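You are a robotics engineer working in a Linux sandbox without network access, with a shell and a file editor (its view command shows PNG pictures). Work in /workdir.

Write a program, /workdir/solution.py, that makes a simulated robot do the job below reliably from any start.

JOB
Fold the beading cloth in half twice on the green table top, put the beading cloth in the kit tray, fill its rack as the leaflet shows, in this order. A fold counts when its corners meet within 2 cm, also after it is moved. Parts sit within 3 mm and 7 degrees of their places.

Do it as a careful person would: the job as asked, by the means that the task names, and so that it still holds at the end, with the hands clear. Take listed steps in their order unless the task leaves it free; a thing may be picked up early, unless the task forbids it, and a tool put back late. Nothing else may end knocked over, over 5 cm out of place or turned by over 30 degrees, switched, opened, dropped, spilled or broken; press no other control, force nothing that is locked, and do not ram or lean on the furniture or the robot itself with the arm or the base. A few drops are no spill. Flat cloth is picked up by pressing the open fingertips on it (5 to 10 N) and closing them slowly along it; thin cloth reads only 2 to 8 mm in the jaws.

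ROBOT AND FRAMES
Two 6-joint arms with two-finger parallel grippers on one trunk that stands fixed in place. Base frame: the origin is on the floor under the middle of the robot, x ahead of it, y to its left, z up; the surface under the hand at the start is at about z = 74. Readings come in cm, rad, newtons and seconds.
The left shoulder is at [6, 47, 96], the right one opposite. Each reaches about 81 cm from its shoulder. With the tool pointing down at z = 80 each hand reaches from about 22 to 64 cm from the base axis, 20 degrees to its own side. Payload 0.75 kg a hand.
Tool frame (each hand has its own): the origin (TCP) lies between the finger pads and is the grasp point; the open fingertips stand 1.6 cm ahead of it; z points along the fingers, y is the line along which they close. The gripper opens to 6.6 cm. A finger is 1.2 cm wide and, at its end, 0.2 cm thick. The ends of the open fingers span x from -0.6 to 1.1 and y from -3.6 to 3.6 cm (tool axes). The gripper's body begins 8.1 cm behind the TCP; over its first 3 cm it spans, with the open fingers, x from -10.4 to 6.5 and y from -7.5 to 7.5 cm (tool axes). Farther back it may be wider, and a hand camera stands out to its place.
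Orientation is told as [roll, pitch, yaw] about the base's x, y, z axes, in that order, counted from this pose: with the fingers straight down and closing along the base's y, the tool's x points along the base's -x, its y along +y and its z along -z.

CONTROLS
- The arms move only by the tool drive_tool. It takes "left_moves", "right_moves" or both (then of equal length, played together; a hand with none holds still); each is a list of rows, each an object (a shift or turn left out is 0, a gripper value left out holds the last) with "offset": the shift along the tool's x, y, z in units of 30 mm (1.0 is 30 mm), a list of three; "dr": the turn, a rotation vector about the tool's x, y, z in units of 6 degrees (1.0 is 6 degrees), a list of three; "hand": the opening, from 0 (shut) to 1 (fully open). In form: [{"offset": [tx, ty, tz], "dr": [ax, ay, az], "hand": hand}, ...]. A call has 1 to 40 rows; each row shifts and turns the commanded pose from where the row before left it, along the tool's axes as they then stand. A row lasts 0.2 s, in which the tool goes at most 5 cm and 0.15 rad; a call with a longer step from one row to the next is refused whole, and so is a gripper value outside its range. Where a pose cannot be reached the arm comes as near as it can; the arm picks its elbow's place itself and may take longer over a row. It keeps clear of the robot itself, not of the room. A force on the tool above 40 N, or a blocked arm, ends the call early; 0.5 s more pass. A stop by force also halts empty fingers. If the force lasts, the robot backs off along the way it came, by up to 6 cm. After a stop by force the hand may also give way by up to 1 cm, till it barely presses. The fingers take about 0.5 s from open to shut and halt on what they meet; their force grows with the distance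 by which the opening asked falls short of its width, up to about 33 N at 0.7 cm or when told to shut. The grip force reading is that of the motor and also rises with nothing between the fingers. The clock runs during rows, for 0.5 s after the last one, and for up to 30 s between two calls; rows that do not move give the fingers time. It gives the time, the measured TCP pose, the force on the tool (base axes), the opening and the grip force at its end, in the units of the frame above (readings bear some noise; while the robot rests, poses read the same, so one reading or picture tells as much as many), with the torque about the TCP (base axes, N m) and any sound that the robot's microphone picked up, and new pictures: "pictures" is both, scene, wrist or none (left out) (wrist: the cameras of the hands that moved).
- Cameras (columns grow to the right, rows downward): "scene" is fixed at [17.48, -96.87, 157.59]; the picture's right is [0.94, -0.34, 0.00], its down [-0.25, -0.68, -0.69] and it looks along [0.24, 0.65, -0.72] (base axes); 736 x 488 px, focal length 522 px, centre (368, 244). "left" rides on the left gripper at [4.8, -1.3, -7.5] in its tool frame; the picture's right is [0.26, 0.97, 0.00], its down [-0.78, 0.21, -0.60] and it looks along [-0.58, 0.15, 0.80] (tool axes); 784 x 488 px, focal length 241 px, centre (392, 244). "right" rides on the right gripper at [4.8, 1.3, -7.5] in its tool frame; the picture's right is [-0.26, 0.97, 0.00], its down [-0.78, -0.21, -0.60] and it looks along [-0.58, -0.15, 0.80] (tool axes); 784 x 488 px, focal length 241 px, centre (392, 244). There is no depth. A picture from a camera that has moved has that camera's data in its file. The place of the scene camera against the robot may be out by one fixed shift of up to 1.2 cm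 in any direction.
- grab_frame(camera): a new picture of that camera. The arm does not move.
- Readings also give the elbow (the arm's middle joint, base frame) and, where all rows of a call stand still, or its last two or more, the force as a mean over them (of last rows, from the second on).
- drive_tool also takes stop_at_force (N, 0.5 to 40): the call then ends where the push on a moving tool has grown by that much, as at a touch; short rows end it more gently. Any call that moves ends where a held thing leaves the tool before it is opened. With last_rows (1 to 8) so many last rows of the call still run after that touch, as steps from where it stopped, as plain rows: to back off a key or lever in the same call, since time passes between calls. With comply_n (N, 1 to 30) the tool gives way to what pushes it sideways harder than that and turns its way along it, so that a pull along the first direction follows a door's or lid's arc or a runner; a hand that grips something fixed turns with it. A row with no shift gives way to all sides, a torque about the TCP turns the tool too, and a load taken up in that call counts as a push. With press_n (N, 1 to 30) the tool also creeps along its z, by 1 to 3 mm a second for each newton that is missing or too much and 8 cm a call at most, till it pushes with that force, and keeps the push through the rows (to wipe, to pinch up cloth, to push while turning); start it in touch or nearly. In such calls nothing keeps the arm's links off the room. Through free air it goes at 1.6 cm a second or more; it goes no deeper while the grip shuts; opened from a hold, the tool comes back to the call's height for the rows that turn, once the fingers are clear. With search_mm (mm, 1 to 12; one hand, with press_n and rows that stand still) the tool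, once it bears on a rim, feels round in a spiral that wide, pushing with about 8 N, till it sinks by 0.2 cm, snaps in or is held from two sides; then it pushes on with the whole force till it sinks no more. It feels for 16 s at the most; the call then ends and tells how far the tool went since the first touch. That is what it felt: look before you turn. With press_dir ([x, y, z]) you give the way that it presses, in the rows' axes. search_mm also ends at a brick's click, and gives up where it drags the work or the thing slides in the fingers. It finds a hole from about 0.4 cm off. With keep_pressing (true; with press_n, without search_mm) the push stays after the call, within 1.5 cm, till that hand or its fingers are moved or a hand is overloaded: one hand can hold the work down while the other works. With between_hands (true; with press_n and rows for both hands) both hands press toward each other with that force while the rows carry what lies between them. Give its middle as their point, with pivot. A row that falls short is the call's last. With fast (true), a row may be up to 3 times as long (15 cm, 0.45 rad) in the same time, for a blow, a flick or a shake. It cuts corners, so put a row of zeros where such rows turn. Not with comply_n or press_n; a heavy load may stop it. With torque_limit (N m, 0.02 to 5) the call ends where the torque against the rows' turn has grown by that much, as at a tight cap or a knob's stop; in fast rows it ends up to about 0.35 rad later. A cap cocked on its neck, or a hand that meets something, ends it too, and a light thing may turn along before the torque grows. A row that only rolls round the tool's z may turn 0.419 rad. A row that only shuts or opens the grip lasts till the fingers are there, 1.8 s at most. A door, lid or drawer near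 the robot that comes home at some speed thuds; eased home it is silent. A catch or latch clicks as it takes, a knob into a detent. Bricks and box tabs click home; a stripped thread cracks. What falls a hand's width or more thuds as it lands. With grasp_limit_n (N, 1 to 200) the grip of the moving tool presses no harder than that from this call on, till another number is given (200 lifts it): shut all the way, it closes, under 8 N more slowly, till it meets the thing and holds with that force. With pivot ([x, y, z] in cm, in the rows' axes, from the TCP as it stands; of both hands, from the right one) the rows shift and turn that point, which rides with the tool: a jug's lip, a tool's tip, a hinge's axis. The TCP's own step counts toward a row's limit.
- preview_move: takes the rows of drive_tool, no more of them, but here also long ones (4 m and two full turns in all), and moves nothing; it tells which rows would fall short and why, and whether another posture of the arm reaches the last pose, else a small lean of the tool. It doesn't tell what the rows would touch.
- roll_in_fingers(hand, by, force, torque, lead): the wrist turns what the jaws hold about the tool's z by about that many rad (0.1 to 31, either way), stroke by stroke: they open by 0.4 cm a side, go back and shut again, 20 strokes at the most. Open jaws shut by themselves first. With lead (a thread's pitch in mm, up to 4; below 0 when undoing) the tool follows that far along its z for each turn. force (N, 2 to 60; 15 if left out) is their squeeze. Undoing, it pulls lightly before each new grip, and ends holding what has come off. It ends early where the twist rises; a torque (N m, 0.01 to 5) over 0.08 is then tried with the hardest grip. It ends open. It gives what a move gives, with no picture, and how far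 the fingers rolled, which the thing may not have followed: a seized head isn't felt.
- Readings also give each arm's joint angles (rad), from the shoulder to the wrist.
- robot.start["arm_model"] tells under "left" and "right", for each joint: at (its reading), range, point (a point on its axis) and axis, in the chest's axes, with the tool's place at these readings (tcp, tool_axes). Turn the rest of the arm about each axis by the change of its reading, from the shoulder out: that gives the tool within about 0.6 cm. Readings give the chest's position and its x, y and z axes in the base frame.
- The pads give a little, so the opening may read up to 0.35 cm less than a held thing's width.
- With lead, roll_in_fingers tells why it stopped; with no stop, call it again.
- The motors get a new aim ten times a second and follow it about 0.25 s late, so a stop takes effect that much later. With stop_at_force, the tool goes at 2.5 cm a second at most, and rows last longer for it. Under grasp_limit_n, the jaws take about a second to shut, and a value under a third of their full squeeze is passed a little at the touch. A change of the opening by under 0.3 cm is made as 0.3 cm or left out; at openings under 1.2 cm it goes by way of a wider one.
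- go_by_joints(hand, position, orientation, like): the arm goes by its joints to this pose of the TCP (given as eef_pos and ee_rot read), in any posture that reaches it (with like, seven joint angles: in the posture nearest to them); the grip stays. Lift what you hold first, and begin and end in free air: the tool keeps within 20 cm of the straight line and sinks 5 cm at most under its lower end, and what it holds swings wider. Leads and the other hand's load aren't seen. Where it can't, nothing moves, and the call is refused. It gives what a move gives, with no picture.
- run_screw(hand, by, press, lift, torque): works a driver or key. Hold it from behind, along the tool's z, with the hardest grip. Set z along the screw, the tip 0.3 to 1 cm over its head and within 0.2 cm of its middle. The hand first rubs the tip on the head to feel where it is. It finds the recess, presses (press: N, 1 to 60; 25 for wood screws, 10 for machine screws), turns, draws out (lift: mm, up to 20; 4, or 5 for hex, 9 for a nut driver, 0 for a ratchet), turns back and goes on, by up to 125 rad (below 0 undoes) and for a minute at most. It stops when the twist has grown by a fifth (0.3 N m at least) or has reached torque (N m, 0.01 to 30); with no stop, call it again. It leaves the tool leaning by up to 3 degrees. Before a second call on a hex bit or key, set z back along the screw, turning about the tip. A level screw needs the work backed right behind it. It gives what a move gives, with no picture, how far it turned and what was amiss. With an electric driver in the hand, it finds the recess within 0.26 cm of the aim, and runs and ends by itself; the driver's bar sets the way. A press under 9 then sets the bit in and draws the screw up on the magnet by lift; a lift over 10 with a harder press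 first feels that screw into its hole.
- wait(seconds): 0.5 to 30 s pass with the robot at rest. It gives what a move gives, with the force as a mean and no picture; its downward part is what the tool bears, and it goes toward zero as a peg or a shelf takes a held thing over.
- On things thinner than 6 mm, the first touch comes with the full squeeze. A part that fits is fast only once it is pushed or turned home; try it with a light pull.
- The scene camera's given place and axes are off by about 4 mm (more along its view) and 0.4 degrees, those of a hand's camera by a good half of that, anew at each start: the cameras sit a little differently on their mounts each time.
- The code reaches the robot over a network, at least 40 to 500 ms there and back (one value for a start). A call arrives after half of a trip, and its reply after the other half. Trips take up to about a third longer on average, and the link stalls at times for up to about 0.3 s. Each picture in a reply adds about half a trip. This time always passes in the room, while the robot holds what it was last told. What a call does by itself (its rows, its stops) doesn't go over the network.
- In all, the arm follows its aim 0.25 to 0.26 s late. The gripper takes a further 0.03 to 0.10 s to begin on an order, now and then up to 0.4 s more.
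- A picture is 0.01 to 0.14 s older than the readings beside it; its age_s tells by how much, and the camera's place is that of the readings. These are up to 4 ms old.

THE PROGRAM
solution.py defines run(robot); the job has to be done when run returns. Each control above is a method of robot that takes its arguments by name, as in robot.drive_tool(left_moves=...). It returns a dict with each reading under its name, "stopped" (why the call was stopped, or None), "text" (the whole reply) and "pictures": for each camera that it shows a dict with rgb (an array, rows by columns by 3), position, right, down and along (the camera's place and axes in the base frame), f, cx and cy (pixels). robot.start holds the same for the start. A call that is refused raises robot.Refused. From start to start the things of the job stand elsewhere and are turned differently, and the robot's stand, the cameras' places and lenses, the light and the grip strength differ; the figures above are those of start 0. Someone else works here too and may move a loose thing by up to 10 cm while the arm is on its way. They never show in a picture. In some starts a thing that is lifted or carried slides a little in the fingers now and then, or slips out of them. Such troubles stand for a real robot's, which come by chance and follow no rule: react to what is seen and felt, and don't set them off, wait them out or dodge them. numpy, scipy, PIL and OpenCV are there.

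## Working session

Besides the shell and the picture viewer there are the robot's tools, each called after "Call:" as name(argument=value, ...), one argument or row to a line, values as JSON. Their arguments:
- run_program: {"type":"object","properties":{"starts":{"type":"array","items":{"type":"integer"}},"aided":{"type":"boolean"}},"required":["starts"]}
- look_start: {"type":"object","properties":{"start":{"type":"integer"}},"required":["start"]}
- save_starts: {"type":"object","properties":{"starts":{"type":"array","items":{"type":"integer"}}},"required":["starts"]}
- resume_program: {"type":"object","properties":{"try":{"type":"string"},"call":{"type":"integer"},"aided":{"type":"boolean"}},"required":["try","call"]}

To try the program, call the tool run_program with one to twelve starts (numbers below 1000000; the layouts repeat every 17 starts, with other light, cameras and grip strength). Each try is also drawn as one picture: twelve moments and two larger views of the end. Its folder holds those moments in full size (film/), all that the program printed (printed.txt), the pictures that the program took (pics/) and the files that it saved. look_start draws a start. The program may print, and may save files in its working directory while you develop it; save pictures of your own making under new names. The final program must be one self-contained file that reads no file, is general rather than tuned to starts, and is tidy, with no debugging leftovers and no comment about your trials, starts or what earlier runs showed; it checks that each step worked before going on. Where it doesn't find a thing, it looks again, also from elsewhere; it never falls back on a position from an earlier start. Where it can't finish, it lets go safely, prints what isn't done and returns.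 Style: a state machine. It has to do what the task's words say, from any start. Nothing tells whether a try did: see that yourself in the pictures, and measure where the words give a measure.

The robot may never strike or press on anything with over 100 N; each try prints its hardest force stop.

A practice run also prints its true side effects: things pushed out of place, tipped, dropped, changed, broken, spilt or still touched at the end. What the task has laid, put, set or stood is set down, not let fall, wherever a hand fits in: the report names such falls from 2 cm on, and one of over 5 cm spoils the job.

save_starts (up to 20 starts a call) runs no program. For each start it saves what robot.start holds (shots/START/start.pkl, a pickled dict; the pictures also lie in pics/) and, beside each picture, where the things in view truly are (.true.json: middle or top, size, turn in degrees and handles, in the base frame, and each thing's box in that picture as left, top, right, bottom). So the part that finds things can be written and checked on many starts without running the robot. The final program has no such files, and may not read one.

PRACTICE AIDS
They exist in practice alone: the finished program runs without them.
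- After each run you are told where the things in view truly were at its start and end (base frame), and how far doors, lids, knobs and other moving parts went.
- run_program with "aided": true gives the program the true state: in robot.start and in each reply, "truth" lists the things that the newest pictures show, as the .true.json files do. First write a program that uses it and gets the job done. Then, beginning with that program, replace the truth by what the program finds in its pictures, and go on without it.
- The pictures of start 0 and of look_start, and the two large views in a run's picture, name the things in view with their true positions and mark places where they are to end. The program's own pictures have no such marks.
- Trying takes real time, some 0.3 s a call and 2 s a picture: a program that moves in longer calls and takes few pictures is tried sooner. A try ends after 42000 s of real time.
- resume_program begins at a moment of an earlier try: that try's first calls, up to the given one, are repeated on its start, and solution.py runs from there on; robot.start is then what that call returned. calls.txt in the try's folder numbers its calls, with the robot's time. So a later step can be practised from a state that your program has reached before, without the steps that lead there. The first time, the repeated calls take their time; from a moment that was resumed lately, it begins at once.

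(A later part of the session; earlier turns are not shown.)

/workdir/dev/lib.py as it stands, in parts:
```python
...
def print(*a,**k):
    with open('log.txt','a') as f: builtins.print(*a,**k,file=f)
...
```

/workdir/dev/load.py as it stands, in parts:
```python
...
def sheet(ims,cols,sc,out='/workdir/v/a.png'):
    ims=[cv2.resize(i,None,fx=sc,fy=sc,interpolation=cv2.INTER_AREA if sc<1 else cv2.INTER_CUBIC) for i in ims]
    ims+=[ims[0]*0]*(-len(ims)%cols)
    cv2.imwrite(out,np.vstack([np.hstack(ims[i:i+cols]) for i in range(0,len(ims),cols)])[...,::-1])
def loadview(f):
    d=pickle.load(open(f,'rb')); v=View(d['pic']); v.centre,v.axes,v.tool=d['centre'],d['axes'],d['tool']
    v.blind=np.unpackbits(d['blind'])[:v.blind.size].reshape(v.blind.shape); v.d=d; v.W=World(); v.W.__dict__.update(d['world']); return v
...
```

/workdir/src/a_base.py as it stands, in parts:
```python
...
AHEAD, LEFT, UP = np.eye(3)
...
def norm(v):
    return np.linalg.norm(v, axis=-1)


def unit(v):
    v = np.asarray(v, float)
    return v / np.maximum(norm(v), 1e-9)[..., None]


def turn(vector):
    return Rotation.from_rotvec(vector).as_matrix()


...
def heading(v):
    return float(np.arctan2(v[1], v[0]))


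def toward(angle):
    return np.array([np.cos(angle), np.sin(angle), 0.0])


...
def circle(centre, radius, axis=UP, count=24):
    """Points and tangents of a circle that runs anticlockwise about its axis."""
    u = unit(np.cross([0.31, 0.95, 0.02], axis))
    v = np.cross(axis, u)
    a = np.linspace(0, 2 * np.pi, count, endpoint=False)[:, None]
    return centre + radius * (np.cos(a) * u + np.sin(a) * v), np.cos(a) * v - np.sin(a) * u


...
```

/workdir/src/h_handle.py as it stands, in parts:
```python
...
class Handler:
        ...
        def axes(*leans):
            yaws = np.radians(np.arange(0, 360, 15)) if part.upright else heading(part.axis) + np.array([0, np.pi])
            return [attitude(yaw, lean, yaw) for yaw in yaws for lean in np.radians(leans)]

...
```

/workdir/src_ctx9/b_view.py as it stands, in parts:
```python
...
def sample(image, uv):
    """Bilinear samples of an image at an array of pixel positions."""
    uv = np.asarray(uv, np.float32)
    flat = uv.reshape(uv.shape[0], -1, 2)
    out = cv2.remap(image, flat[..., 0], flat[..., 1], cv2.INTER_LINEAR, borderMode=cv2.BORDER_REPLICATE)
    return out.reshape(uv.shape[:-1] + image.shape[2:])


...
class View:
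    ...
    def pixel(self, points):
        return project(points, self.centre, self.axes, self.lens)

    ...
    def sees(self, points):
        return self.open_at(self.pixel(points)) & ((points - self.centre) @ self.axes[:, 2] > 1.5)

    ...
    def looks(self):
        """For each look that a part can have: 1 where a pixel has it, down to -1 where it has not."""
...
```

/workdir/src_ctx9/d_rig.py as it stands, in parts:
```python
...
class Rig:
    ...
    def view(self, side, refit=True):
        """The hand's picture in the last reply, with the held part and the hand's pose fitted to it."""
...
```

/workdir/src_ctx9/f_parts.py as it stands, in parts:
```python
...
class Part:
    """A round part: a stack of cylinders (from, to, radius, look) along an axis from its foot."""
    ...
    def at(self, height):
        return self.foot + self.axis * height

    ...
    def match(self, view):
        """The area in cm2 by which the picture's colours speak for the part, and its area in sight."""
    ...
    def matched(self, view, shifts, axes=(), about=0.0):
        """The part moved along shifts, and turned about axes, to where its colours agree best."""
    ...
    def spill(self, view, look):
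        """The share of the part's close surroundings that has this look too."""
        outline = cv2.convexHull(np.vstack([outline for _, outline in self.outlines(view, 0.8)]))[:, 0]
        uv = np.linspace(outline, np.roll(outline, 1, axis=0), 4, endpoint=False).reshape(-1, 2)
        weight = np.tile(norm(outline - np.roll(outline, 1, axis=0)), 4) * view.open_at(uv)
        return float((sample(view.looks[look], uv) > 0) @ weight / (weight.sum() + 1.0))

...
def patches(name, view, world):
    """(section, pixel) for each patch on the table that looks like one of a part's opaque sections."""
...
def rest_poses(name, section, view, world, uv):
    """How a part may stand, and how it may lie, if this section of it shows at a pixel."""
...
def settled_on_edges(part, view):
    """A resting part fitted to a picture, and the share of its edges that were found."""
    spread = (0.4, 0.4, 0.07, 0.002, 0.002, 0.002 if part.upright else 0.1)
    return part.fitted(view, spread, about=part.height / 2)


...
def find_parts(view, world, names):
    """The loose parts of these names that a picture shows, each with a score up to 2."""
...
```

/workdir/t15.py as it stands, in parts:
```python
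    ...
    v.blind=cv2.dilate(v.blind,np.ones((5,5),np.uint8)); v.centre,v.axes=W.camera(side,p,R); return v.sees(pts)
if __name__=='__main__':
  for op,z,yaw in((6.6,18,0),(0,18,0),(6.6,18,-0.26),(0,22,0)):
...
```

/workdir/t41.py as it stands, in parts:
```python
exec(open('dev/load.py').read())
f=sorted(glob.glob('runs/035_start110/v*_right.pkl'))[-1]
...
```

```bash
cd /workdir && awk '/STATE PICK wax/{f=1} f' runs/035_start115/log.txt | grep -v -E "settle|held\?|NEXT" | sed -e 's/  */ /g' | cut -c1-150 | head -44; python3 - <<'E'
exec(open('dev/load.py').read())
ims=[]
for f in sorted(glob.glob('runs/035_start115/v1[789]*_left.pkl')):
    n=int(f[-12:-9])
    if n<178: continue
    v=loadview(f); 
    print(n,[(t['middle']) for t in v.d['truth'] if 'wax' in t['name']])
    ims.append(cv2.putText(v.d['pic']['rgb'][0:400,130:660].copy(),str(n),(5,25),0,0.9,(255,0,255),2))
sheet(ims[:12],4,0.7)
E
```

```text
STATE PICK wax
 [175] t427.7 w1465 n17 l [58.54 38.77 83.67] -1.16 F2.5 T0.02 o5.75 g0.0 r [ 30.68 -29.47 94.98] -0.98 F-4.0 T-0.02 o6.35 g0.1 pictures 
 view left (28, 28, 30) 0 0.00 [-0.01 0.01 -0.02] [ 0.04 -0.25 0.15] [ 0.01 -0. -0. ]
 found wax [58.55 39.53] 1.3;
 [176] t429.7 w1468 n5 l [58.92 39.75 84.08] 0.13 F2.3 T0.07 o5.75 g0.1 
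 [177] t431.4 w1471 n5 l [58.83 39.56 84.03] -0.04 F2.9 T0.08 o5.75 g0.0 
 [178] t433.0 w1474 n5 l [58.73 39.48 77.77] -0.09 F2.7 T-0.00 o5.75 g0.0 pictures 
 view left (19, 19, 21) 0 0.00 [ 0.02 -0.05 0.08] [ 0. -0.13 -0. ] [-0. 0.01 0. ]
AT wax left [-1.03 4.36 -0. ] 0.00 lean 0
 [179] t434.7 w1478 n4 l [58.11 39.49 83.03] -0.39 F-4.3 T0.01 o5.75 g0.1 
 [180] t436.5 w1481 n6 l [60.79 43.34 83.94] 0.05 F2.2 T0.08 o5.75 g0.1 
 [181] t438.2 w1484 n5 l [60.92 43.28 77.81] -0.02 F2.7 T0.03 o5.75 g0.0 pictures 
 view left (21, 21, 22) 0 0.00 [ 0.01 -0.04 -0. ] [-0.04 -0.06 0.01] [-0. 0. 0.]
AT wax left [-1.1 4.35 -0.09] 0.00 lean 0
 [182] t439.9 w1488 n4 l [60.24 43.22 83.05] -0.37 F-4.6 T0.03 o5.75 g0.0 
 [183] t441.7 w1492 n6 l [62.97 47.03 83.94] -0.07 F2.0 T0.06 o5.75 g0.1 
 [184] t443.4 w1496 n5 l [63.11 46.97 77.85] -0.12 F2.8 T0.04 o5.75 g0.0 pictures 
 view left (21, 21, 23) 0 0.00 [-0.01 -0.08 -0.07] [ 0.06 -0.15 0.03] [ 0.01 0. -0. ]
AT wax left [-1.07 4.5 -0.07] 0.00 lean 0
 [185] t445.0 w1499 n4 l [62.43 46.96 82.87] -0.55 F-4.6 T0.06 o5.75 g0.1 
STATE PICK wax
 [186] t447.3 w1504 n8 l [58.68 39.4 83.39] -0.02 F0.0 T-0.06 o5.75 g0.1 pictures 
 view left (29, 29, 30) 0 0.00 [-0.04 -0.01 -0.04] [-0.02 -0.15 0.17] [ 0.01 -0. -0. ]
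 found
STATE SEARCH wax
 [187] t451.2 w1512 n15 l [30.17 29.91 97.84] 0.48 F0.3 T0.13 o6.35 g0.0 pictures 
 view left (103, 103, 111) 0 0.00 [0.05 0.02 0.01] [0.05 0.06 0.28] [-0. 0. -0.]
 found wax [61.63 33.41] 1.6;
STATE PICK wax
 [188] t455.2 w1520 n15 l [61.85 32.89 84.5 ] -0.54 F2.8 T-0.01 o5.75 g0.1 pictures 
 view left (22, 22, 26) 0 0.00 [-0.06 0.01 -0. ] [ 0.01 -0.1 0.15] [ 0.01 -0. -0. ]
 found
STATE SEARCH wax
 [189] t459.1 w1529 n15 l [30.21 30.18 97.71] 0.38 F0.3 T0.02 o6.35 g0.1 pictures 
 view left (105, 105, 112) 0 0.00 [ 0.07 -0.03 0.05] [0.06 0.02 0.22] [-0. 0.01 -0. ]
 found wax [61.7 33.36] 1.7;
STATE PICK wax
 [190] t463.0 w1538 n15 l [61.83 32.99 84.49] -0.32 F2.3 T-0.03 o5.75 g0.0 pictures 
 view left (25, 25, 26) 0 0.00 [-0.05 -0. -0.02] [-0.02 -0.11 0.15] [ 0.01 -0. -0. ]
 found wax [61.51 33.11] 1.8;
 [191] t464.9 w1542 n5 l [61.76 33.49 83.85] 0.03 F2.5 T0.05 o5.75 g0.1 
 [192] t466.6 w1544 n5 l [61.84 33.04 84.13] 0.03 F2.0 T0.02 o5.75 g0.0 
 [193] t468.2 w1549 n5 l [61.59 33. 77.65] -0.00 F2.6 T-0.09 o5.75 g0.1 pictures 
 view left (18, 18, 18) 0 0.00 [ 0.03 -0.02 0.06] [-0.03 -0.1 0.01] [ 0. -0. 0.]Traceback (most recent call last):
  File "<stdin>", line 7, in <module>
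KeyError: 'middle'
```

View /workdir/v/a.png

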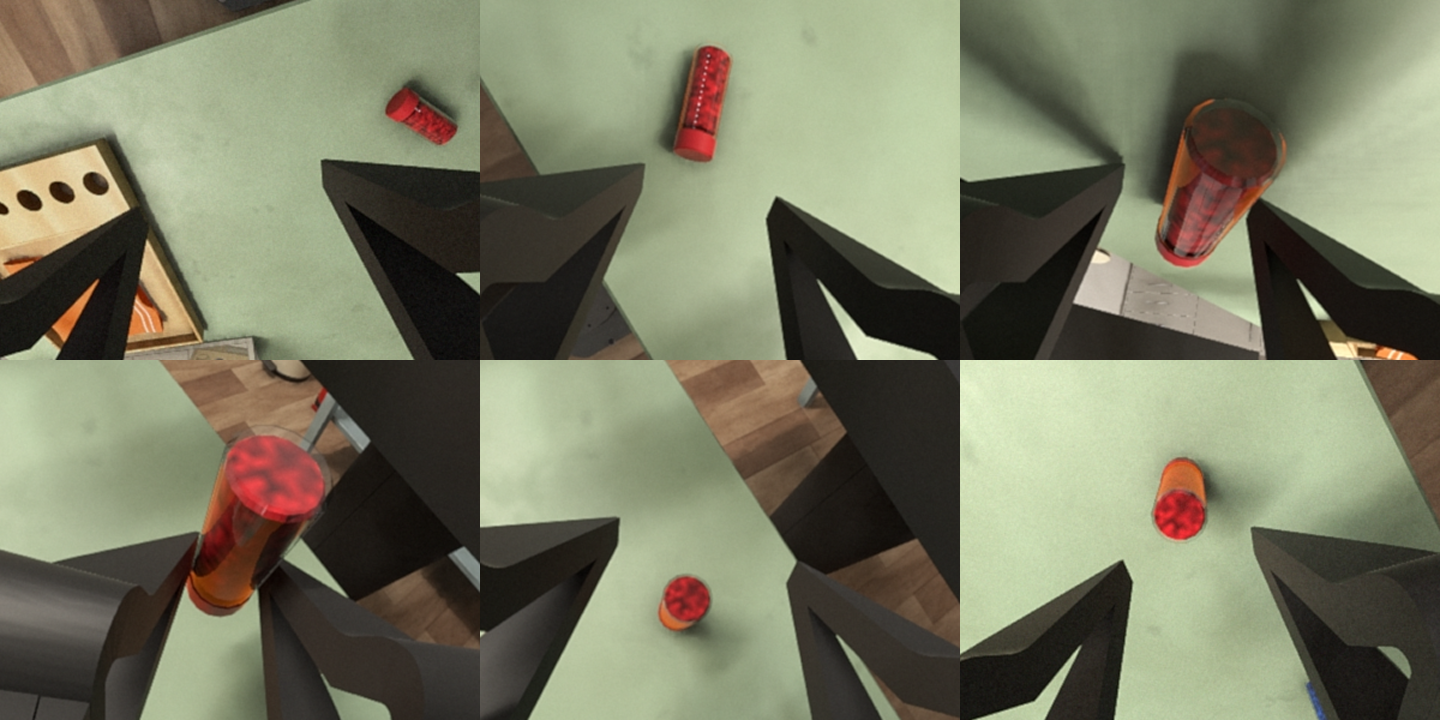

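```bash
cd /workdir && python3 - <<'E'
exec(open('dev/load.py').read())
ims=[]
for f in sorted(glob.glob('runs/035_start115/v1[789]*_left.pkl')):
    n=int(f[-12:-9])
    if n<175: continue
    v=loadview(f); 
    print(n,[{k:t[k] for k in t if k not in('box','handles')} for t in v.d['truth'] if 'wax' in t['name']][:1])
    ims.append(cv2.putText(v.d['pic']['rgb'][0:400,130:660].copy(),str(n),(5,25),0,0.9,(255,0,255),2))
sheet(ims[:8],4,0.7)
print(sorted({t['name'] for t in v.d['truth']}))
E
```

```text
175 [{'name': 'beeswax cake', 'centre': [59.2, 39.1, 75.7], 'size': [3.5, 3.3, 3.4], 'yaw': -39.0, 'tilt': 0, 'foot_top_z': [74.0, 77.4]}]
178 [{'name': 'beeswax cake', 'centre': [62.2, 32.9, 75.7], 'size': [3.5, 3.3, 3.4], 'yaw': -37.0, 'tilt': 0, 'foot_top_z': [74.0, 77.4]}]
181 [{'name': 'beeswax cake', 'centre': [62.2, 32.9, 75.7], 'size': [3.5, 3.3, 3.4], 'yaw': -37.0, 'tilt': 0, 'foot_top_z': [74.0, 77.4]}]
184 [{'name': 'beeswax cake', 'centre': [62.2, 32.9, 75.7], 'size': [3.5, 3.3, 3.4], 'yaw': -37.0, 'tilt': 0, 'foot_top_z': [74.0, 77.4]}]
186 [{'name': 'beeswax cake', 'centre': [62.2, 32.9, 75.7], 'size': [3.5, 3.3, 3.4], 'yaw': -37.0, 'tilt': 0, 'foot_top_z': [74.0, 77.4]}]
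187 [{'name': 'beeswax cake', 'centre': [62.2, 32.9, 75.7], 'size': [3.5, 3.3, 3.4], 'yaw': -37.0, 'tilt': 0, 'foot_top_z': [74.0, 77.4]}]
188 [{'name': 'beeswax cake', 'centre': [62.2, 32.9, 75.7], 'size': [3.5, 3.3, 3.4], 'yaw': -37.0, 'tilt': 0, 'foot_top_z': [74.0, 77.4]}]
189 [{'name': 'beeswax cake', 'centre': [62.2, 32.9, 75.7], 'size': [3.5, 3.3, 3.4], 'yaw': -37.0, 'tilt': 0, 'foot_top_z': [74.0, 77.4]}]
190 [{'name': 'beeswax cake', 'centre': [62.2, 32.9, 75.7], 'size': [3.5, 3.3, 3.4], 'yaw': -37.0, 'tilt': 0, 'foot_top_z': [74.0, 77.4]}]
193 [{'name': 'beeswax cake', 'centre': [62.2, 32.9, 75.7], 'size': [3.5, 3.3, 3.4], 'yaw': -37.0, 'tilt': 0, 'foot_top_z': [74.0, 77.4]}]
195 [{'name': 'beeswax cake', 'centre': [34.4, 0.0, 78.6], 'size': [3.5, 3.3, 3.4], 'yaw': -82.0, 'tilt': 1, 'foot_top_z': [76.9, 80.3]}]
['beading cloth', 'beeswax cake', 'green table top', 'kit tray', 'leaflet', 'needle case', 'sample tube', 'thread bobbin']
```

View /workdir/v/a.png

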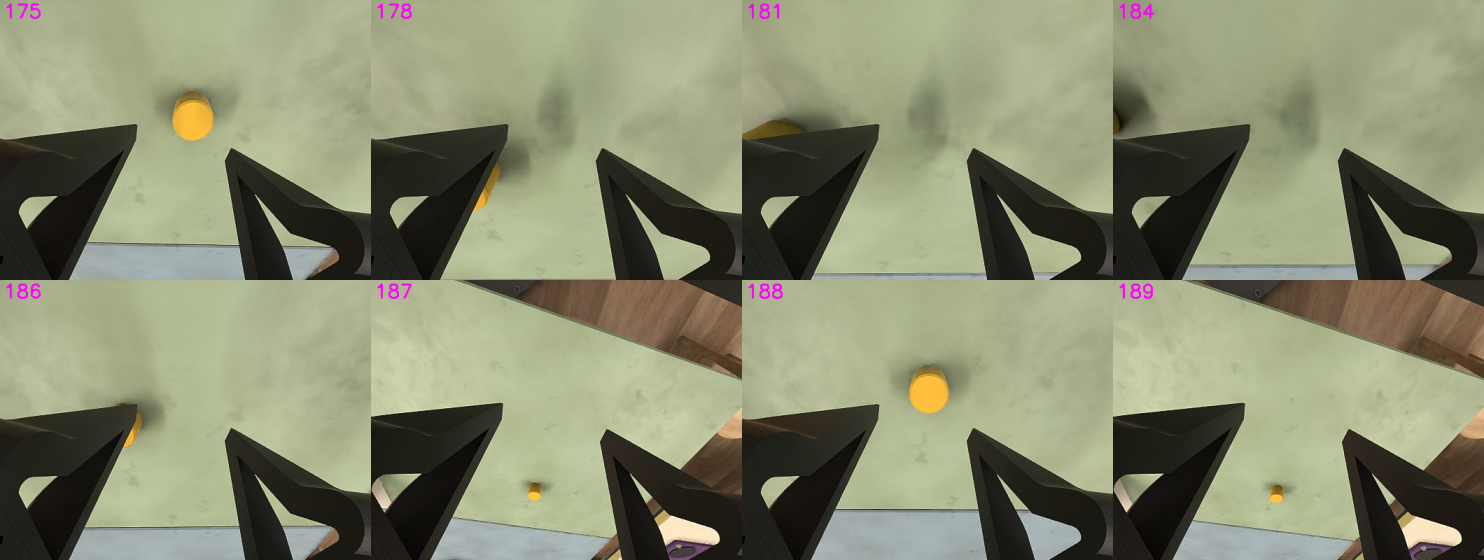

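```bash
cd /workdir && cat > t42.py <<'E'
exec(open('dev/load.py').read())
import re
for d0 in sorted(sum([glob.glob(f'runs/{r}_start*') for r in sys.argv[1:]],[])):
    first=None; known=[]
    for f in sorted(glob.glob(d0+'/v*.pkl')):
        d=pickle.load(open(f,'rb'))
        for t in d['truth'] or []:
            if t['name'] in('beeswax cake','needle case','sample tube','thread bobbin','kit tray','leaflet') and 'centre' in t:
                m=np.array(t['centre'])
                if t['name'] in('kit tray','leaflet') or abs(t['foot_top_z'][0]-74)<0.1:
                    if not any(n==t['name'] and norm(m-o)<(2.5 if n=='kit tray' else 0.8) for n,o in known):
                        if first is not None and f!=first and (m[1]>7 or t['name'] in('kit tray','leaflet')) and int(f.split('/v')[1][:3])>1: print(d0[5:],f.split('/v')[1][:3],t['name'],m,t.get('tilt'))
                        known.append((t['name'],m))
        first=first or f
E
OMP_NUM_THREADS=1 python3 t42.py 031 035 | head -50; python3 - <<'E'
exec(open('dev/load.py').read())
v=loadview('runs/035_start115/v188_left.pkl'); print(v.green,v.level)
print(list(patches('wax',v,v.W)))
u=(394,112); print(v.rgb[u[1],u[0]],v.red[u[1],u[0]],v.blue[u[1],u[0]],v.looks['yellow'][u[1],u[0]])
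for n in (175,190):
    v=loadview(f'runs/035_start115/v{n}_left.pkl'); print(v.green,v.level); u=(400,112); print(v.rgb[u[1],u[0]],v.red[u[1],u[0]],v.blue[u[1],u[0]],v.looks['yellow'][u[1],u[0]]); find_parts(v,v.W,['wax']); print([(p.score,p.why) for p in v.candidates])
E
```

```text
031_start102 003 leaflet [ 74.  -37.3  87.3] 0
031_start104 002 leaflet [ 69.4 -31.2  87.3] 0
031_start105 003 leaflet [ 74.9 -37.8  87.3] 0
031_start106 003 leaflet [ 74.5 -33.6  87.3] 0
031_start107 003 leaflet [ 74.2 -27.9  87.3] 0
031_start108 003 leaflet [ 78.8 -32.4  87.3] 0
031_start109 003 leaflet [ 74.9 -37.   87.3] 0
031_start112 003 leaflet [ 79.  -28.1  87.3] 0
031_start112 133 sample tube [40.9 13.4 77.2] 0
031_start113 003 leaflet [ 79.9 -37.   87.3] 0
031_start114 002 leaflet [ 69.3 -39.   87.3] 0
031_start115 003 leaflet [ 74.5 -28.5  87.3] 0
035_start102 003 leaflet [ 74.  -37.3  87.3] 0
035_start103 003 leaflet [ 74.1 -39.2  87.3] 0
035_start110 002 kit tray [ 46.  -35.5  77.5] 0
035_start110 003 leaflet [ 73.9 -37.5  87.3] 0
035_start111 003 leaflet [ 74.2 -33.6  87.3] 0
035_start112 003 leaflet [ 79.  -28.1  87.3] 0
035_start115 003 leaflet [ 74.5 -28.5  87.3] 0
035_start115 178 beeswax cake [62.2 32.9 75.7] 0
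035_start2021 002 thread bobbin [60.4 32.4 75.1] 0
035_start2021 002 kit tray [ 46.  -35.5  77.5] 0
035_start2021 003 leaflet [ 74.9 -37.   87.3] 0
035_start2032 003 leaflet [ 74.2 -33.6  87.3] 0
035_start3000 003 leaflet [ 73.9 -37.5  87.3] 0
035_start3001 002 kit tray [ 46.  -35.5  77.5] 0
035_start3001 003 leaflet [ 74.2 -33.6  87.3] 0
035_start3002 003 leaflet [ 79.  -28.1  87.3] 0
035_start3002 219 thread bobbin [34.4  7.5 75.1] 0
035_start3003 003 leaflet [ 79.9 -37.   87.3] 0
(-0.037938594818115234, -0.2128748893737793) 180.0323028564453
[((0.15, 3.23, 1.73, 'yellow'), array([397.01, 151.99]))]
[158.41 166.5  128.64] -0.008974075 -0.02855444 -1.0
(-0.036165714263916016, -0.21406316757202148) 178.0316619873047
[165.72 173.35 135.77] -0.0063467026 -0.0152812 -1.0
[(np.float64(1.271301333801334), '0.73 7.3/13.4 0.00')]
(-0.037935733795166016, -0.21315670013427734) 168.50433349609375
[147.3  154.12 119.51] -0.004529476 -0.023697853 -1.0
[(np.float64(1.8254885993485344), '0.88 12.8/13.5 0.00'), (np.float64(0.8872445757589427), '0.27 11.6/14.1 0.00'), (np.float64(0.8680955393862704), '0.25 11.6/14.2 0.00')]
```

```bash
cd /workdir && grep -B12 -A8 "\[133\]" runs/031_start112/log.txt | grep -v -E "settle|held\?|NEXT|view" | sed -e 's/  */ /g' | cut -c1-150; python3 - <<'E'
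exec(open('dev/load.py').read())
ims=[]
for n in (188,175):
  v=loadview(f'runs/035_start115/v{n}_left.pkl'); W=v.W; name='wax'
  for section, uv in patches(name, v, W):
    for guess in rest_poses(name, section, v, W, uv):
        part = guess.matched(v, (AHEAD, LEFT), () if guess.upright else (UP,), guess.height / 2)
        p2, share = settled_on_edges(part, v)
        print(guess.foot,guess.match(v),part.foot,part.match(v),p2.foot,share,p2.match(v),p2.spill(v,'yellow'))
  u=np.round(uv).astype(int); print(v.rgb[u[1],u[0]],v.red[u[1],u[0]],v.blue[u[1],u[0]],v.glare[u[1],u[0]])
  ims+=[v.d['pic']['rgb'][100:200,340:450],np.repeat(((v.looks['yellow']+1)*127).astype(np.uint8)[100:200,340:450,None],3,2)]
sheet(ims,4,3)
E
```

```text
 [126] t252.7 w1222 n2 l [41.89 35.25 81.64] -5.47 F3.0 T0.07 o4.64 g0.1 
 [127] t254.1 w1226 n2 l [41.87 35.22 81.63] -5.53 F3.9 T-0.03 o2.34 g32.8 
STATE STAND red tube
 [128] t255.7 w1231 n19 l [41.12 34.25 91.02] -6.77 F-3.9 T-0.01 o2.34 g32.8 pictures 
 [129] t259.5 w1243 n26 l [38.48 14.46 86.35] -6.62 F-0.1 T0.06 o2.34 g33.0 
 [130] t263.8 w1255 n18 l [38.93 14.12 82.86] -6.50 F2.9 T-0.04 o2.34 g33.2 press_n press_dir 
 [131] t266.1 w1262 n9 l [39.01 13.99 81.54] -6.47 F8.4 T-0.11 o2.34 g33.1 press_n press_dir 
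STOOD red tube [38.75 13.47 73.86] [0.07 1.26]
 [132] t267.6 w1265 n2 l [38.89 14.11 81.12] -6.45 F2.8 T-0.02 o4.64 g0.0 
 [133] t269.0 w1269 n4 l [38.37 14.52 84.38] -6.59 F-4.4 T0.08 o4.64 g0.0 pictures 
 found blue tube [52.64 31.79] 0.8; red tube [38.71 14.13] 0.7;
STATE PICK red tube
 [134] t271.2 w1275 n6 l [37.99 14.75 84.59] -6.74 F-2.2 T-0.07 o4.64 g0.1 pictures 
 found green tube [39.27 30.03] 1.0; red tube [38.49 14.28] 0.9; blue tube [52.89 31.88] 0.8;
 [135] t272.8 w1279 n6 l [38.03 14.75 84.65] -6.60 F-1.8 T0.05 o4.64 g0.0 
[61.19 33.18 74.  ] (np.float64(-3.2824003998811504), np.float64(13.364058770944684)) [61.69 33.18 74.  ] (np.float64(-1.102168839144249), np.float64(13.415355686271104)) [61.54 33.14 74.11] 0.7142857142857143 (np.float64(-1.403696571727506), np.float64(13.418986094501946)) 0.0
[61.65 31.52 75.73] (np.float64(-2.744117415615731), np.float64(12.900858712711017)) [61.85 31.44 75.73] (np.float64(-2.570895389873969), np.float64(12.788216758909176)) [61.94 31.53 75.7 ] 0.2692307692307692 (np.float64(-2.6241554881577946), np.float64(12.814812077488874)) 0.0
[61.06 34.85 75.73] (np.float64(-2.7449164132730064), np.float64(12.90461502278348)) [61.01 34.81 75.73] (np.float64(-2.5712606558760447), np.float64(12.816541516660491)) [61.09 34.82 75.73] 0.2692307692307692 (np.float64(-2.569765642461054), np.float64(12.81786718046839)) 0.0
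[254.79 192.15  61.19] 0.42784274 -0.83076143 1.0
[58.37 39.57 74.  ] (np.float64(5.722999878077324), np.float64(13.441098234040862)) [58.67 39.57 74.  ] (np.float64(7.669065441642051), np.float64(13.444638837069917)) [58.54 39.53 74.13] 0.7321428571428571 (np.float64(7.250111896298867), np.float64(13.447088769210543)) 0.0
[57.72 41.05 75.73] (np.float64(5.881675188574929), np.float64(12.866948280336626)) [58.09 41.21 75.73] (np.float64(5.887945631206672), np.float64(12.69555618173565)) [58.11 41.22 75.72] 0.2222222222222222 (np.float64(5.866115526251118), np.float64(12.713762002193162)) 0.0
[59.41 38.13 75.73] (np.float64(5.877069698123798), np.float64(12.856873156236711)) [59.08 37.98 75.73] (np.float64(5.902131829032642), np.float64(12.681438239874806)) [59.13 38.03 75.71] 0.2777777777777778 (np.float64(5.841810539839386), np.float64(12.686272942530918)) 0.0
[252.84 190.89  60.58] 0.42284682 -0.83197165 0.9823524
```

View /workdir/v/a.png

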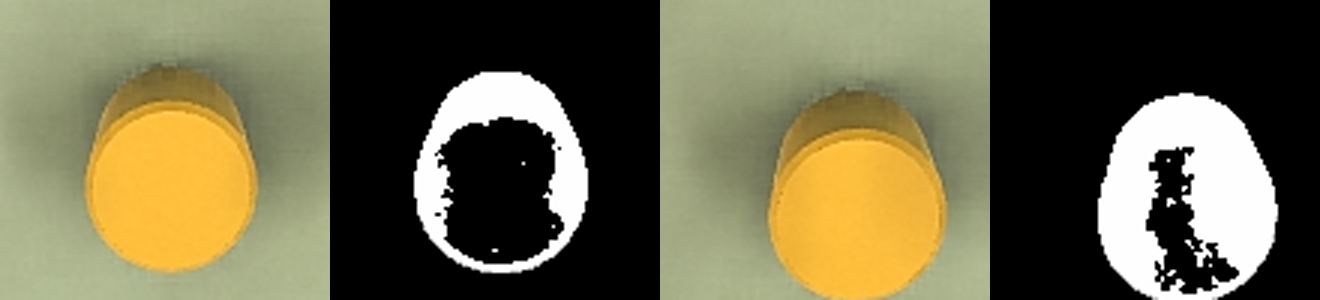

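```bash
cd /workdir && cat > t43.py <<'E'
exec(open('dev/load.py').read())
CASES=[]
for s,name in ((3000,'red tube'),(3002,'green tube'),(3003,'blue tube')):
    for f in sorted(glob.glob(f'runs/035_start{s}/v*.pkl')):
        d=pickle.load(open(f,'rb'))
        if d['held']: continue
        ts=[t for t in d['truth'] or [] if t['name']=='sample tube' and t.get('tilt',0)>60]
        if ts: CASES.append((f,name,ts[0]))
if __name__=='__main__':
  ims=[]
  for f,name,t in CASES:
    v=loadview(f); c=np.array(t['centre']); u=v.pixel(c); 
    if not v.sees(c[None])[0]: continue
    r=int(241*5/((c-v.centre)@v.axes[:,2]))
    p=find_parts(v,v.W,[name]).get(name)
    im=cv2.getRectSubPix(v.d['pic']['rgb'],(2*r,2*r),tuple(map(float,u))); k=200/(2*r); im=cv2.resize(im,(200,200),interpolation=cv2.INTER_CUBIC)
    if p: cv2.circle(im,tuple(np.round((v.pixel(p.at(p.height))-u+r)*k).astype(int).tolist()),4,(255,255,0),-1)
    ims.append(cv2.putText(im,f[14:23],(2,14),0,0.5,(0,0,0),1))
  print(t); sheet(ims[:21],7,1)
E
OMP_NUM_THREADS=1 python3 t43.py
```

```text
{'name': 'sample tube', 'centre': [41.3, 43.1, 75.2], 'size': [2.5, 2.4, 6.4], 'yaw': -47.0, 'tilt': 89, 'foot_top_z': [73.7, 76.7]}all:1090: RuntimeWarning: Mean of empty slice.
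numpy/_core/_methods.py:144: RuntimeWarning: invalid value encountered in scalar divide
  ret = ret.dtype.type(ret / rcount)
```

View /workdir/v/a.png

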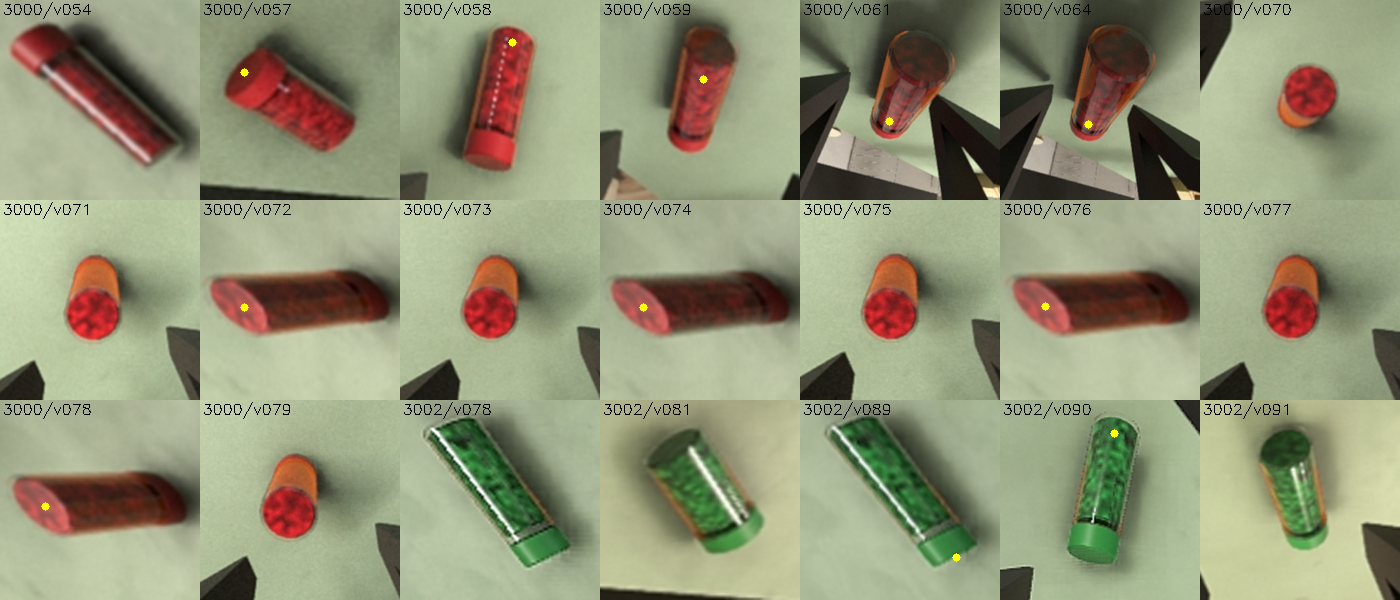

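```bash
cd /workdir && cat > t44.py <<'E'
import warnings; warnings.simplefilter('ignore')
from t43 import *
TOP={3000:None}
def grain(self, view):
    low, high, radius, _ = self.sections[-1]
    aside = unit(np.cross(self.axis, view.centre - self.foot))
    ring = np.array([turn(self.axis * a) @ aside for a in np.linspace(-2.2, -0.94, 9)]) * radius
    light = sample(view.light, view.pixel(self.at(np.linspace(low + 0.25, high - 0.2, 5)[:, None, None]) + ring))
    return float(np.median(light.std(axis=0))), float(np.median(light))
ims=[]
for f,name,t in CASES:
    if t['tilt']>120: continue
    v=loadview(f); c=np.array(t['centre']); u=v.pixel(c); 
    if not v.sees(c[None])[0]: continue
    find_parts(v,v.W,[name]); cs=sorted([p for p in v.candidates],key=lambda p:-p.score)
    if not cs: print(f[14:23],'none',round(norm(c-v.centre))); continue
    p=cs[0]; q=Part(name,p.at(p.height),-p.axis)
    print(f[14:23],round(p.range),p.upright,(p.middle-c)[:2],'yaw',t['yaw'],round(np.degrees(heading(p.axis))),'%.2f'%p.score,p.why,np.array(grain(p,v))*[100,1],np.array(grain(q,v))*[100,1])
E
OMP_NUM_THREADS=1 python3 t44.py
```

```text
3000/v054 none 39
3000/v057 33 False [ 0.07 -0.28] yaw 138.0 -131 0.99 0.71 14.9/18.4 0.00 [1.  4.4] [26.01  4.44]
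3000/v058 20 False [-0.22 -0.14] yaw 138.0 48 1.22 0.58 13.8/16.5 0.00 [5.95 4.4 ] [2.63 4.42]
3000/v059 21 False [-1.2  -1.34] yaw 138.0 50 0.73 0.29 8.5/13.4 0.00 [4.71 4.56] [0.23 5.09]
3000/v061 9 False [0.12 0.05] yaw 138.0 -132 1.20 0.55 10.6/12.5 0.00 [4.83 4.61] [5.77 4.39]
3000/v064 9 False [0.09 0.02] yaw 138.0 -133 1.01 0.42 10.7/13.6 0.00 [3.8  4.51] [3.26 4.2 ]
3002/v078 none 37
3002/v081 none 36
3002/v089 37 False [-0.37  0.31] yaw 126.0 36 0.81 0.75 14.4/20.4 0.00 [1.36 4.45] [10.2   4.23]
3002/v090 19 False [-0.17 -0.02] yaw 126.0 -143 1.23 0.59 14.0/16.6 0.00 [8.72 4.38] [3.09 4.55]
3002/v091 none 20
3002/v092 37 False [-0.37  0.3 ] yaw 126.0 35 0.82 0.77 14.0/20.2 0.00 [1.21 4.53] [9.6  4.31]
3002/v093 20 False [-0.21  0.02] yaw 126.0 -143 1.11 0.47 14.0/16.6 0.00 [8.85 4.34] [3.91 4.58]
3002/v094 20 False [ 0.01 -0.16] yaw 126.0 -144 0.74 0.52 5.9/14.0 0.00 [5.03 4.48] [12.95  4.81]
3002/v097 11 False [-0.21 -0.2 ] yaw 126.0 36 0.79 0.49 5.4/10.8 0.00 [4.4  4.87] [4.54 4.62]
3003/v105 34 True [-1.33 -1.31] yaw -47.0 165 1.05 0.44 5.6/9.0 0.00 [3.75 4.68] [16.57  4.29]
3003/v106 18 False [0.31 0.21] yaw -47.0 -134 1.14 0.49 13.0/15.2 0.00 [5.99 4.51] [11.35  4.76]
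3003/v107 20 False [0.02 0.28] yaw -47.0 45 1.27 0.54 15.2/16.4 0.00 [0.31 4.72] [5.08 4.44]
3003/v108 20 False [0.19 0.12] yaw -47.0 -135 1.19 0.54 14.2/16.6 0.00 [8.88 4.5 ] [6.44 4.57]
3003/v109 20 False [-0.05  0.24] yaw -47.0 45 1.29 0.58 15.1/16.6 0.00 [0.34 4.76] [5.69 4.49]
3003/v110 19 False [0.15 0.12] yaw -47.0 -133 1.14 0.48 14.2/16.6 0.00 [6.4  4.52] [8.19 4.58]
3003/v111 20 False [-0.04  0.27] yaw -47.0 45 1.25 0.53 15.1/16.3 0.00 [0.38 4.73] [5.3  4.45]
3003/v112 20 False [0.18 0.09] yaw -47.0 -132 1.25 0.57 14.5/16.6 0.00 [10.41  4.42] [6.16 4.48]
3003/v113 20 False [-0.07  0.24] yaw -47.0 45 1.32 0.61 15.0/16.5 0.00 [0.34 4.81] [5.46 4.53]
3003/v114 19 False [0.17 0.1 ] yaw -47.0 -133 1.18 0.54 14.1/16.6 0.00 [10.28  4.51] [7.02 4.56]
3003/v115 20 False [-0.07  0.24] yaw -47.0 45 1.28 0.56 15.2/16.6 0.00 [0.33 4.74] [5.06 4.46]
3003/v116 19 False [0.18 0.09] yaw -47.0 -133 1.20 0.54 14.4/16.7 0.00 [10.34  4.48] [6.59 4.55]
3003/v117 20 False [-0.05  0.22] yaw -47.0 45 1.20 0.48 15.1/16.5 0.00 [0.34 4.77] [6.44 4.51]
3003/v118 20 False [0.18 0.08] yaw -47.0 -133 1.17 0.49 14.5/16.6 0.00 [9.92 4.46] [6.32 4.51]
```

```bash
cd /workdir && cat > t44.py <<'E'
import warnings; warnings.simplefilter('ignore')
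from t43 import *
TOP={'3000':-132,'3002':36,'3003':45}
def grain(self, view):
    low, high, radius, _ = self.sections[-1]
    aside = unit(np.cross(self.axis, view.centre - self.foot))
    ring = np.array([turn(self.axis * a) @ aside for a in np.linspace(-2.2, -0.94, 9)]) * radius
    light = sample(view.light, view.pixel(self.at(np.linspace(low + 0.25, high - 0.2, 5)[:, None, None]) + ring))
    return float(np.median(light.std(axis=0)))
def grain2(self, view):
    aside = unit(np.cross(self.axis, view.centre - self.foot))
    ring = np.array([turn(self.axis * a) @ aside for a in np.linspace(-2.2, -0.94, 9)]) * self.radius
    light = sample(view.light, view.pixel(self.at(np.arange(4.9, 6.65, 0.12)[:, None, None]) + ring))
    tint = sample(view.tint, view.pixel(self.at(np.arange(4.9, 6.65, 0.12)[:, None, None]) + ring))
    return min(float(np.median(light[i:i+6].std(axis=0)))+(tint[i:i+6]<0.1).mean() for i in range(len(light)-5))
ims=[]
for f,name,t in CASES:
    if t['tilt']>120: continue
    v=loadview(f); c=np.array(t['centre']); u=v.pixel(c); 
    if not v.sees(c[None])[0]: continue
    find_parts(v,v.W,[name]); cs=sorted([p for p in v.candidates if not p.upright],key=lambda p:-p.score)
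    if not cs: print(f[14:23],'none',round(norm(c-v.centre))); continue
    p=cs[0]; q=Part(name,p.at(p.height),-p.axis)
    if p.axis@toward(np.radians(TOP[f[14:18]]))<0: p,q=q,p
    (p,s1),(q,s2)=settled_on_edges(p,v),settled_on_edges(q,v)
    print(f[14:23],round(norm(c-v.centre)),(p.middle-c)[:2],np.array([s1,s2]),100*np.array([grain(p,v),grain(q,v)]),100*np.array([grain2(p,v),grain2(q,v)]))
E
OMP_NUM_THREADS=1 python3 t44.py | head -24
```

```text
3000/v054 none 39
3000/v057 33 [ 0.08 -0.27] [0.74 0.52] [ 0.98 12.26] [1.01 3.8 ]
3000/v058 20 [-0.04 -0.02] [0.59 0.52] [0.87 5.78] [0.79 5.09]
3000/v059 20 [-1.22 -1.36] [0.27 0.31] [0.23 3.35] [100.12   3.03]
3000/v061 9 [0.11 0.04] [0.54 0.44] [4.78 5.62] [3.8 4.4]
3000/v064 9 [0.07 0.05] [0.43 0.36] [4.7  5.81] [3.45 3.61]
3002/v078 none 37
3002/v081 none 36
3002/v089 37 [-0.36  0.3 ] [0.75 0.66] [ 1.36 12.35] [ 1.06 11.15]
3002/v090 19 [-0.35 -0.13] [0.67 0.53] [0.66 9.1 ] [0.6  7.34]
3002/v091 none 20
3002/v092 37 [-0.38  0.3 ] [0.85 0.58] [1.17 5.75] [ 1.03 14.61]
3002/v093 20 [-0.37 -0.12] [0.71 0.63] [0.7  7.57] [0.54 6.51]
3002/v094 20 [-0.19 -0.21] [0.57 0.49] [3.63 5.48] [2.29 4.51]
3002/v097 11 [-0.49 -0.37] [0.52 0.51] [4.47 5.86] [ 3.78 40.08]
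3003/v105 none 37
3003/v106 18 [0.15 0.07] [0.53 0.44] [0.55 6.72] [0.6  6.07]
3003/v107 19 [0.05 0.29] [0.51 0.43] [0.28 5.68] [0.31 4.49]
3003/v108 20 [ 0.06 -0.05] [0.67 0.48] [0.51 7.83] [0.48 7.34]
3003/v109 20 [-0.04  0.24] [0.56 0.52] [0.32 6.32] [0.39 5.55]
3003/v110 19 [ 0.01 -0.04] [0.67 0.51] [ 0.41 10.42] [0.44 7.77]
3003/v111 20 [-0.02  0.28] [0.5  0.46] [0.4  6.72] [0.34 5.21]
3003/v112 20 [ 0.03 -0.04] [0.66 0.53] [0.67 9.86] [0.71 8.67]
3003/v113 20 [-0.04  0.26] [0.58 0.56] [0.38 6.66] [0.32 4.07]
```

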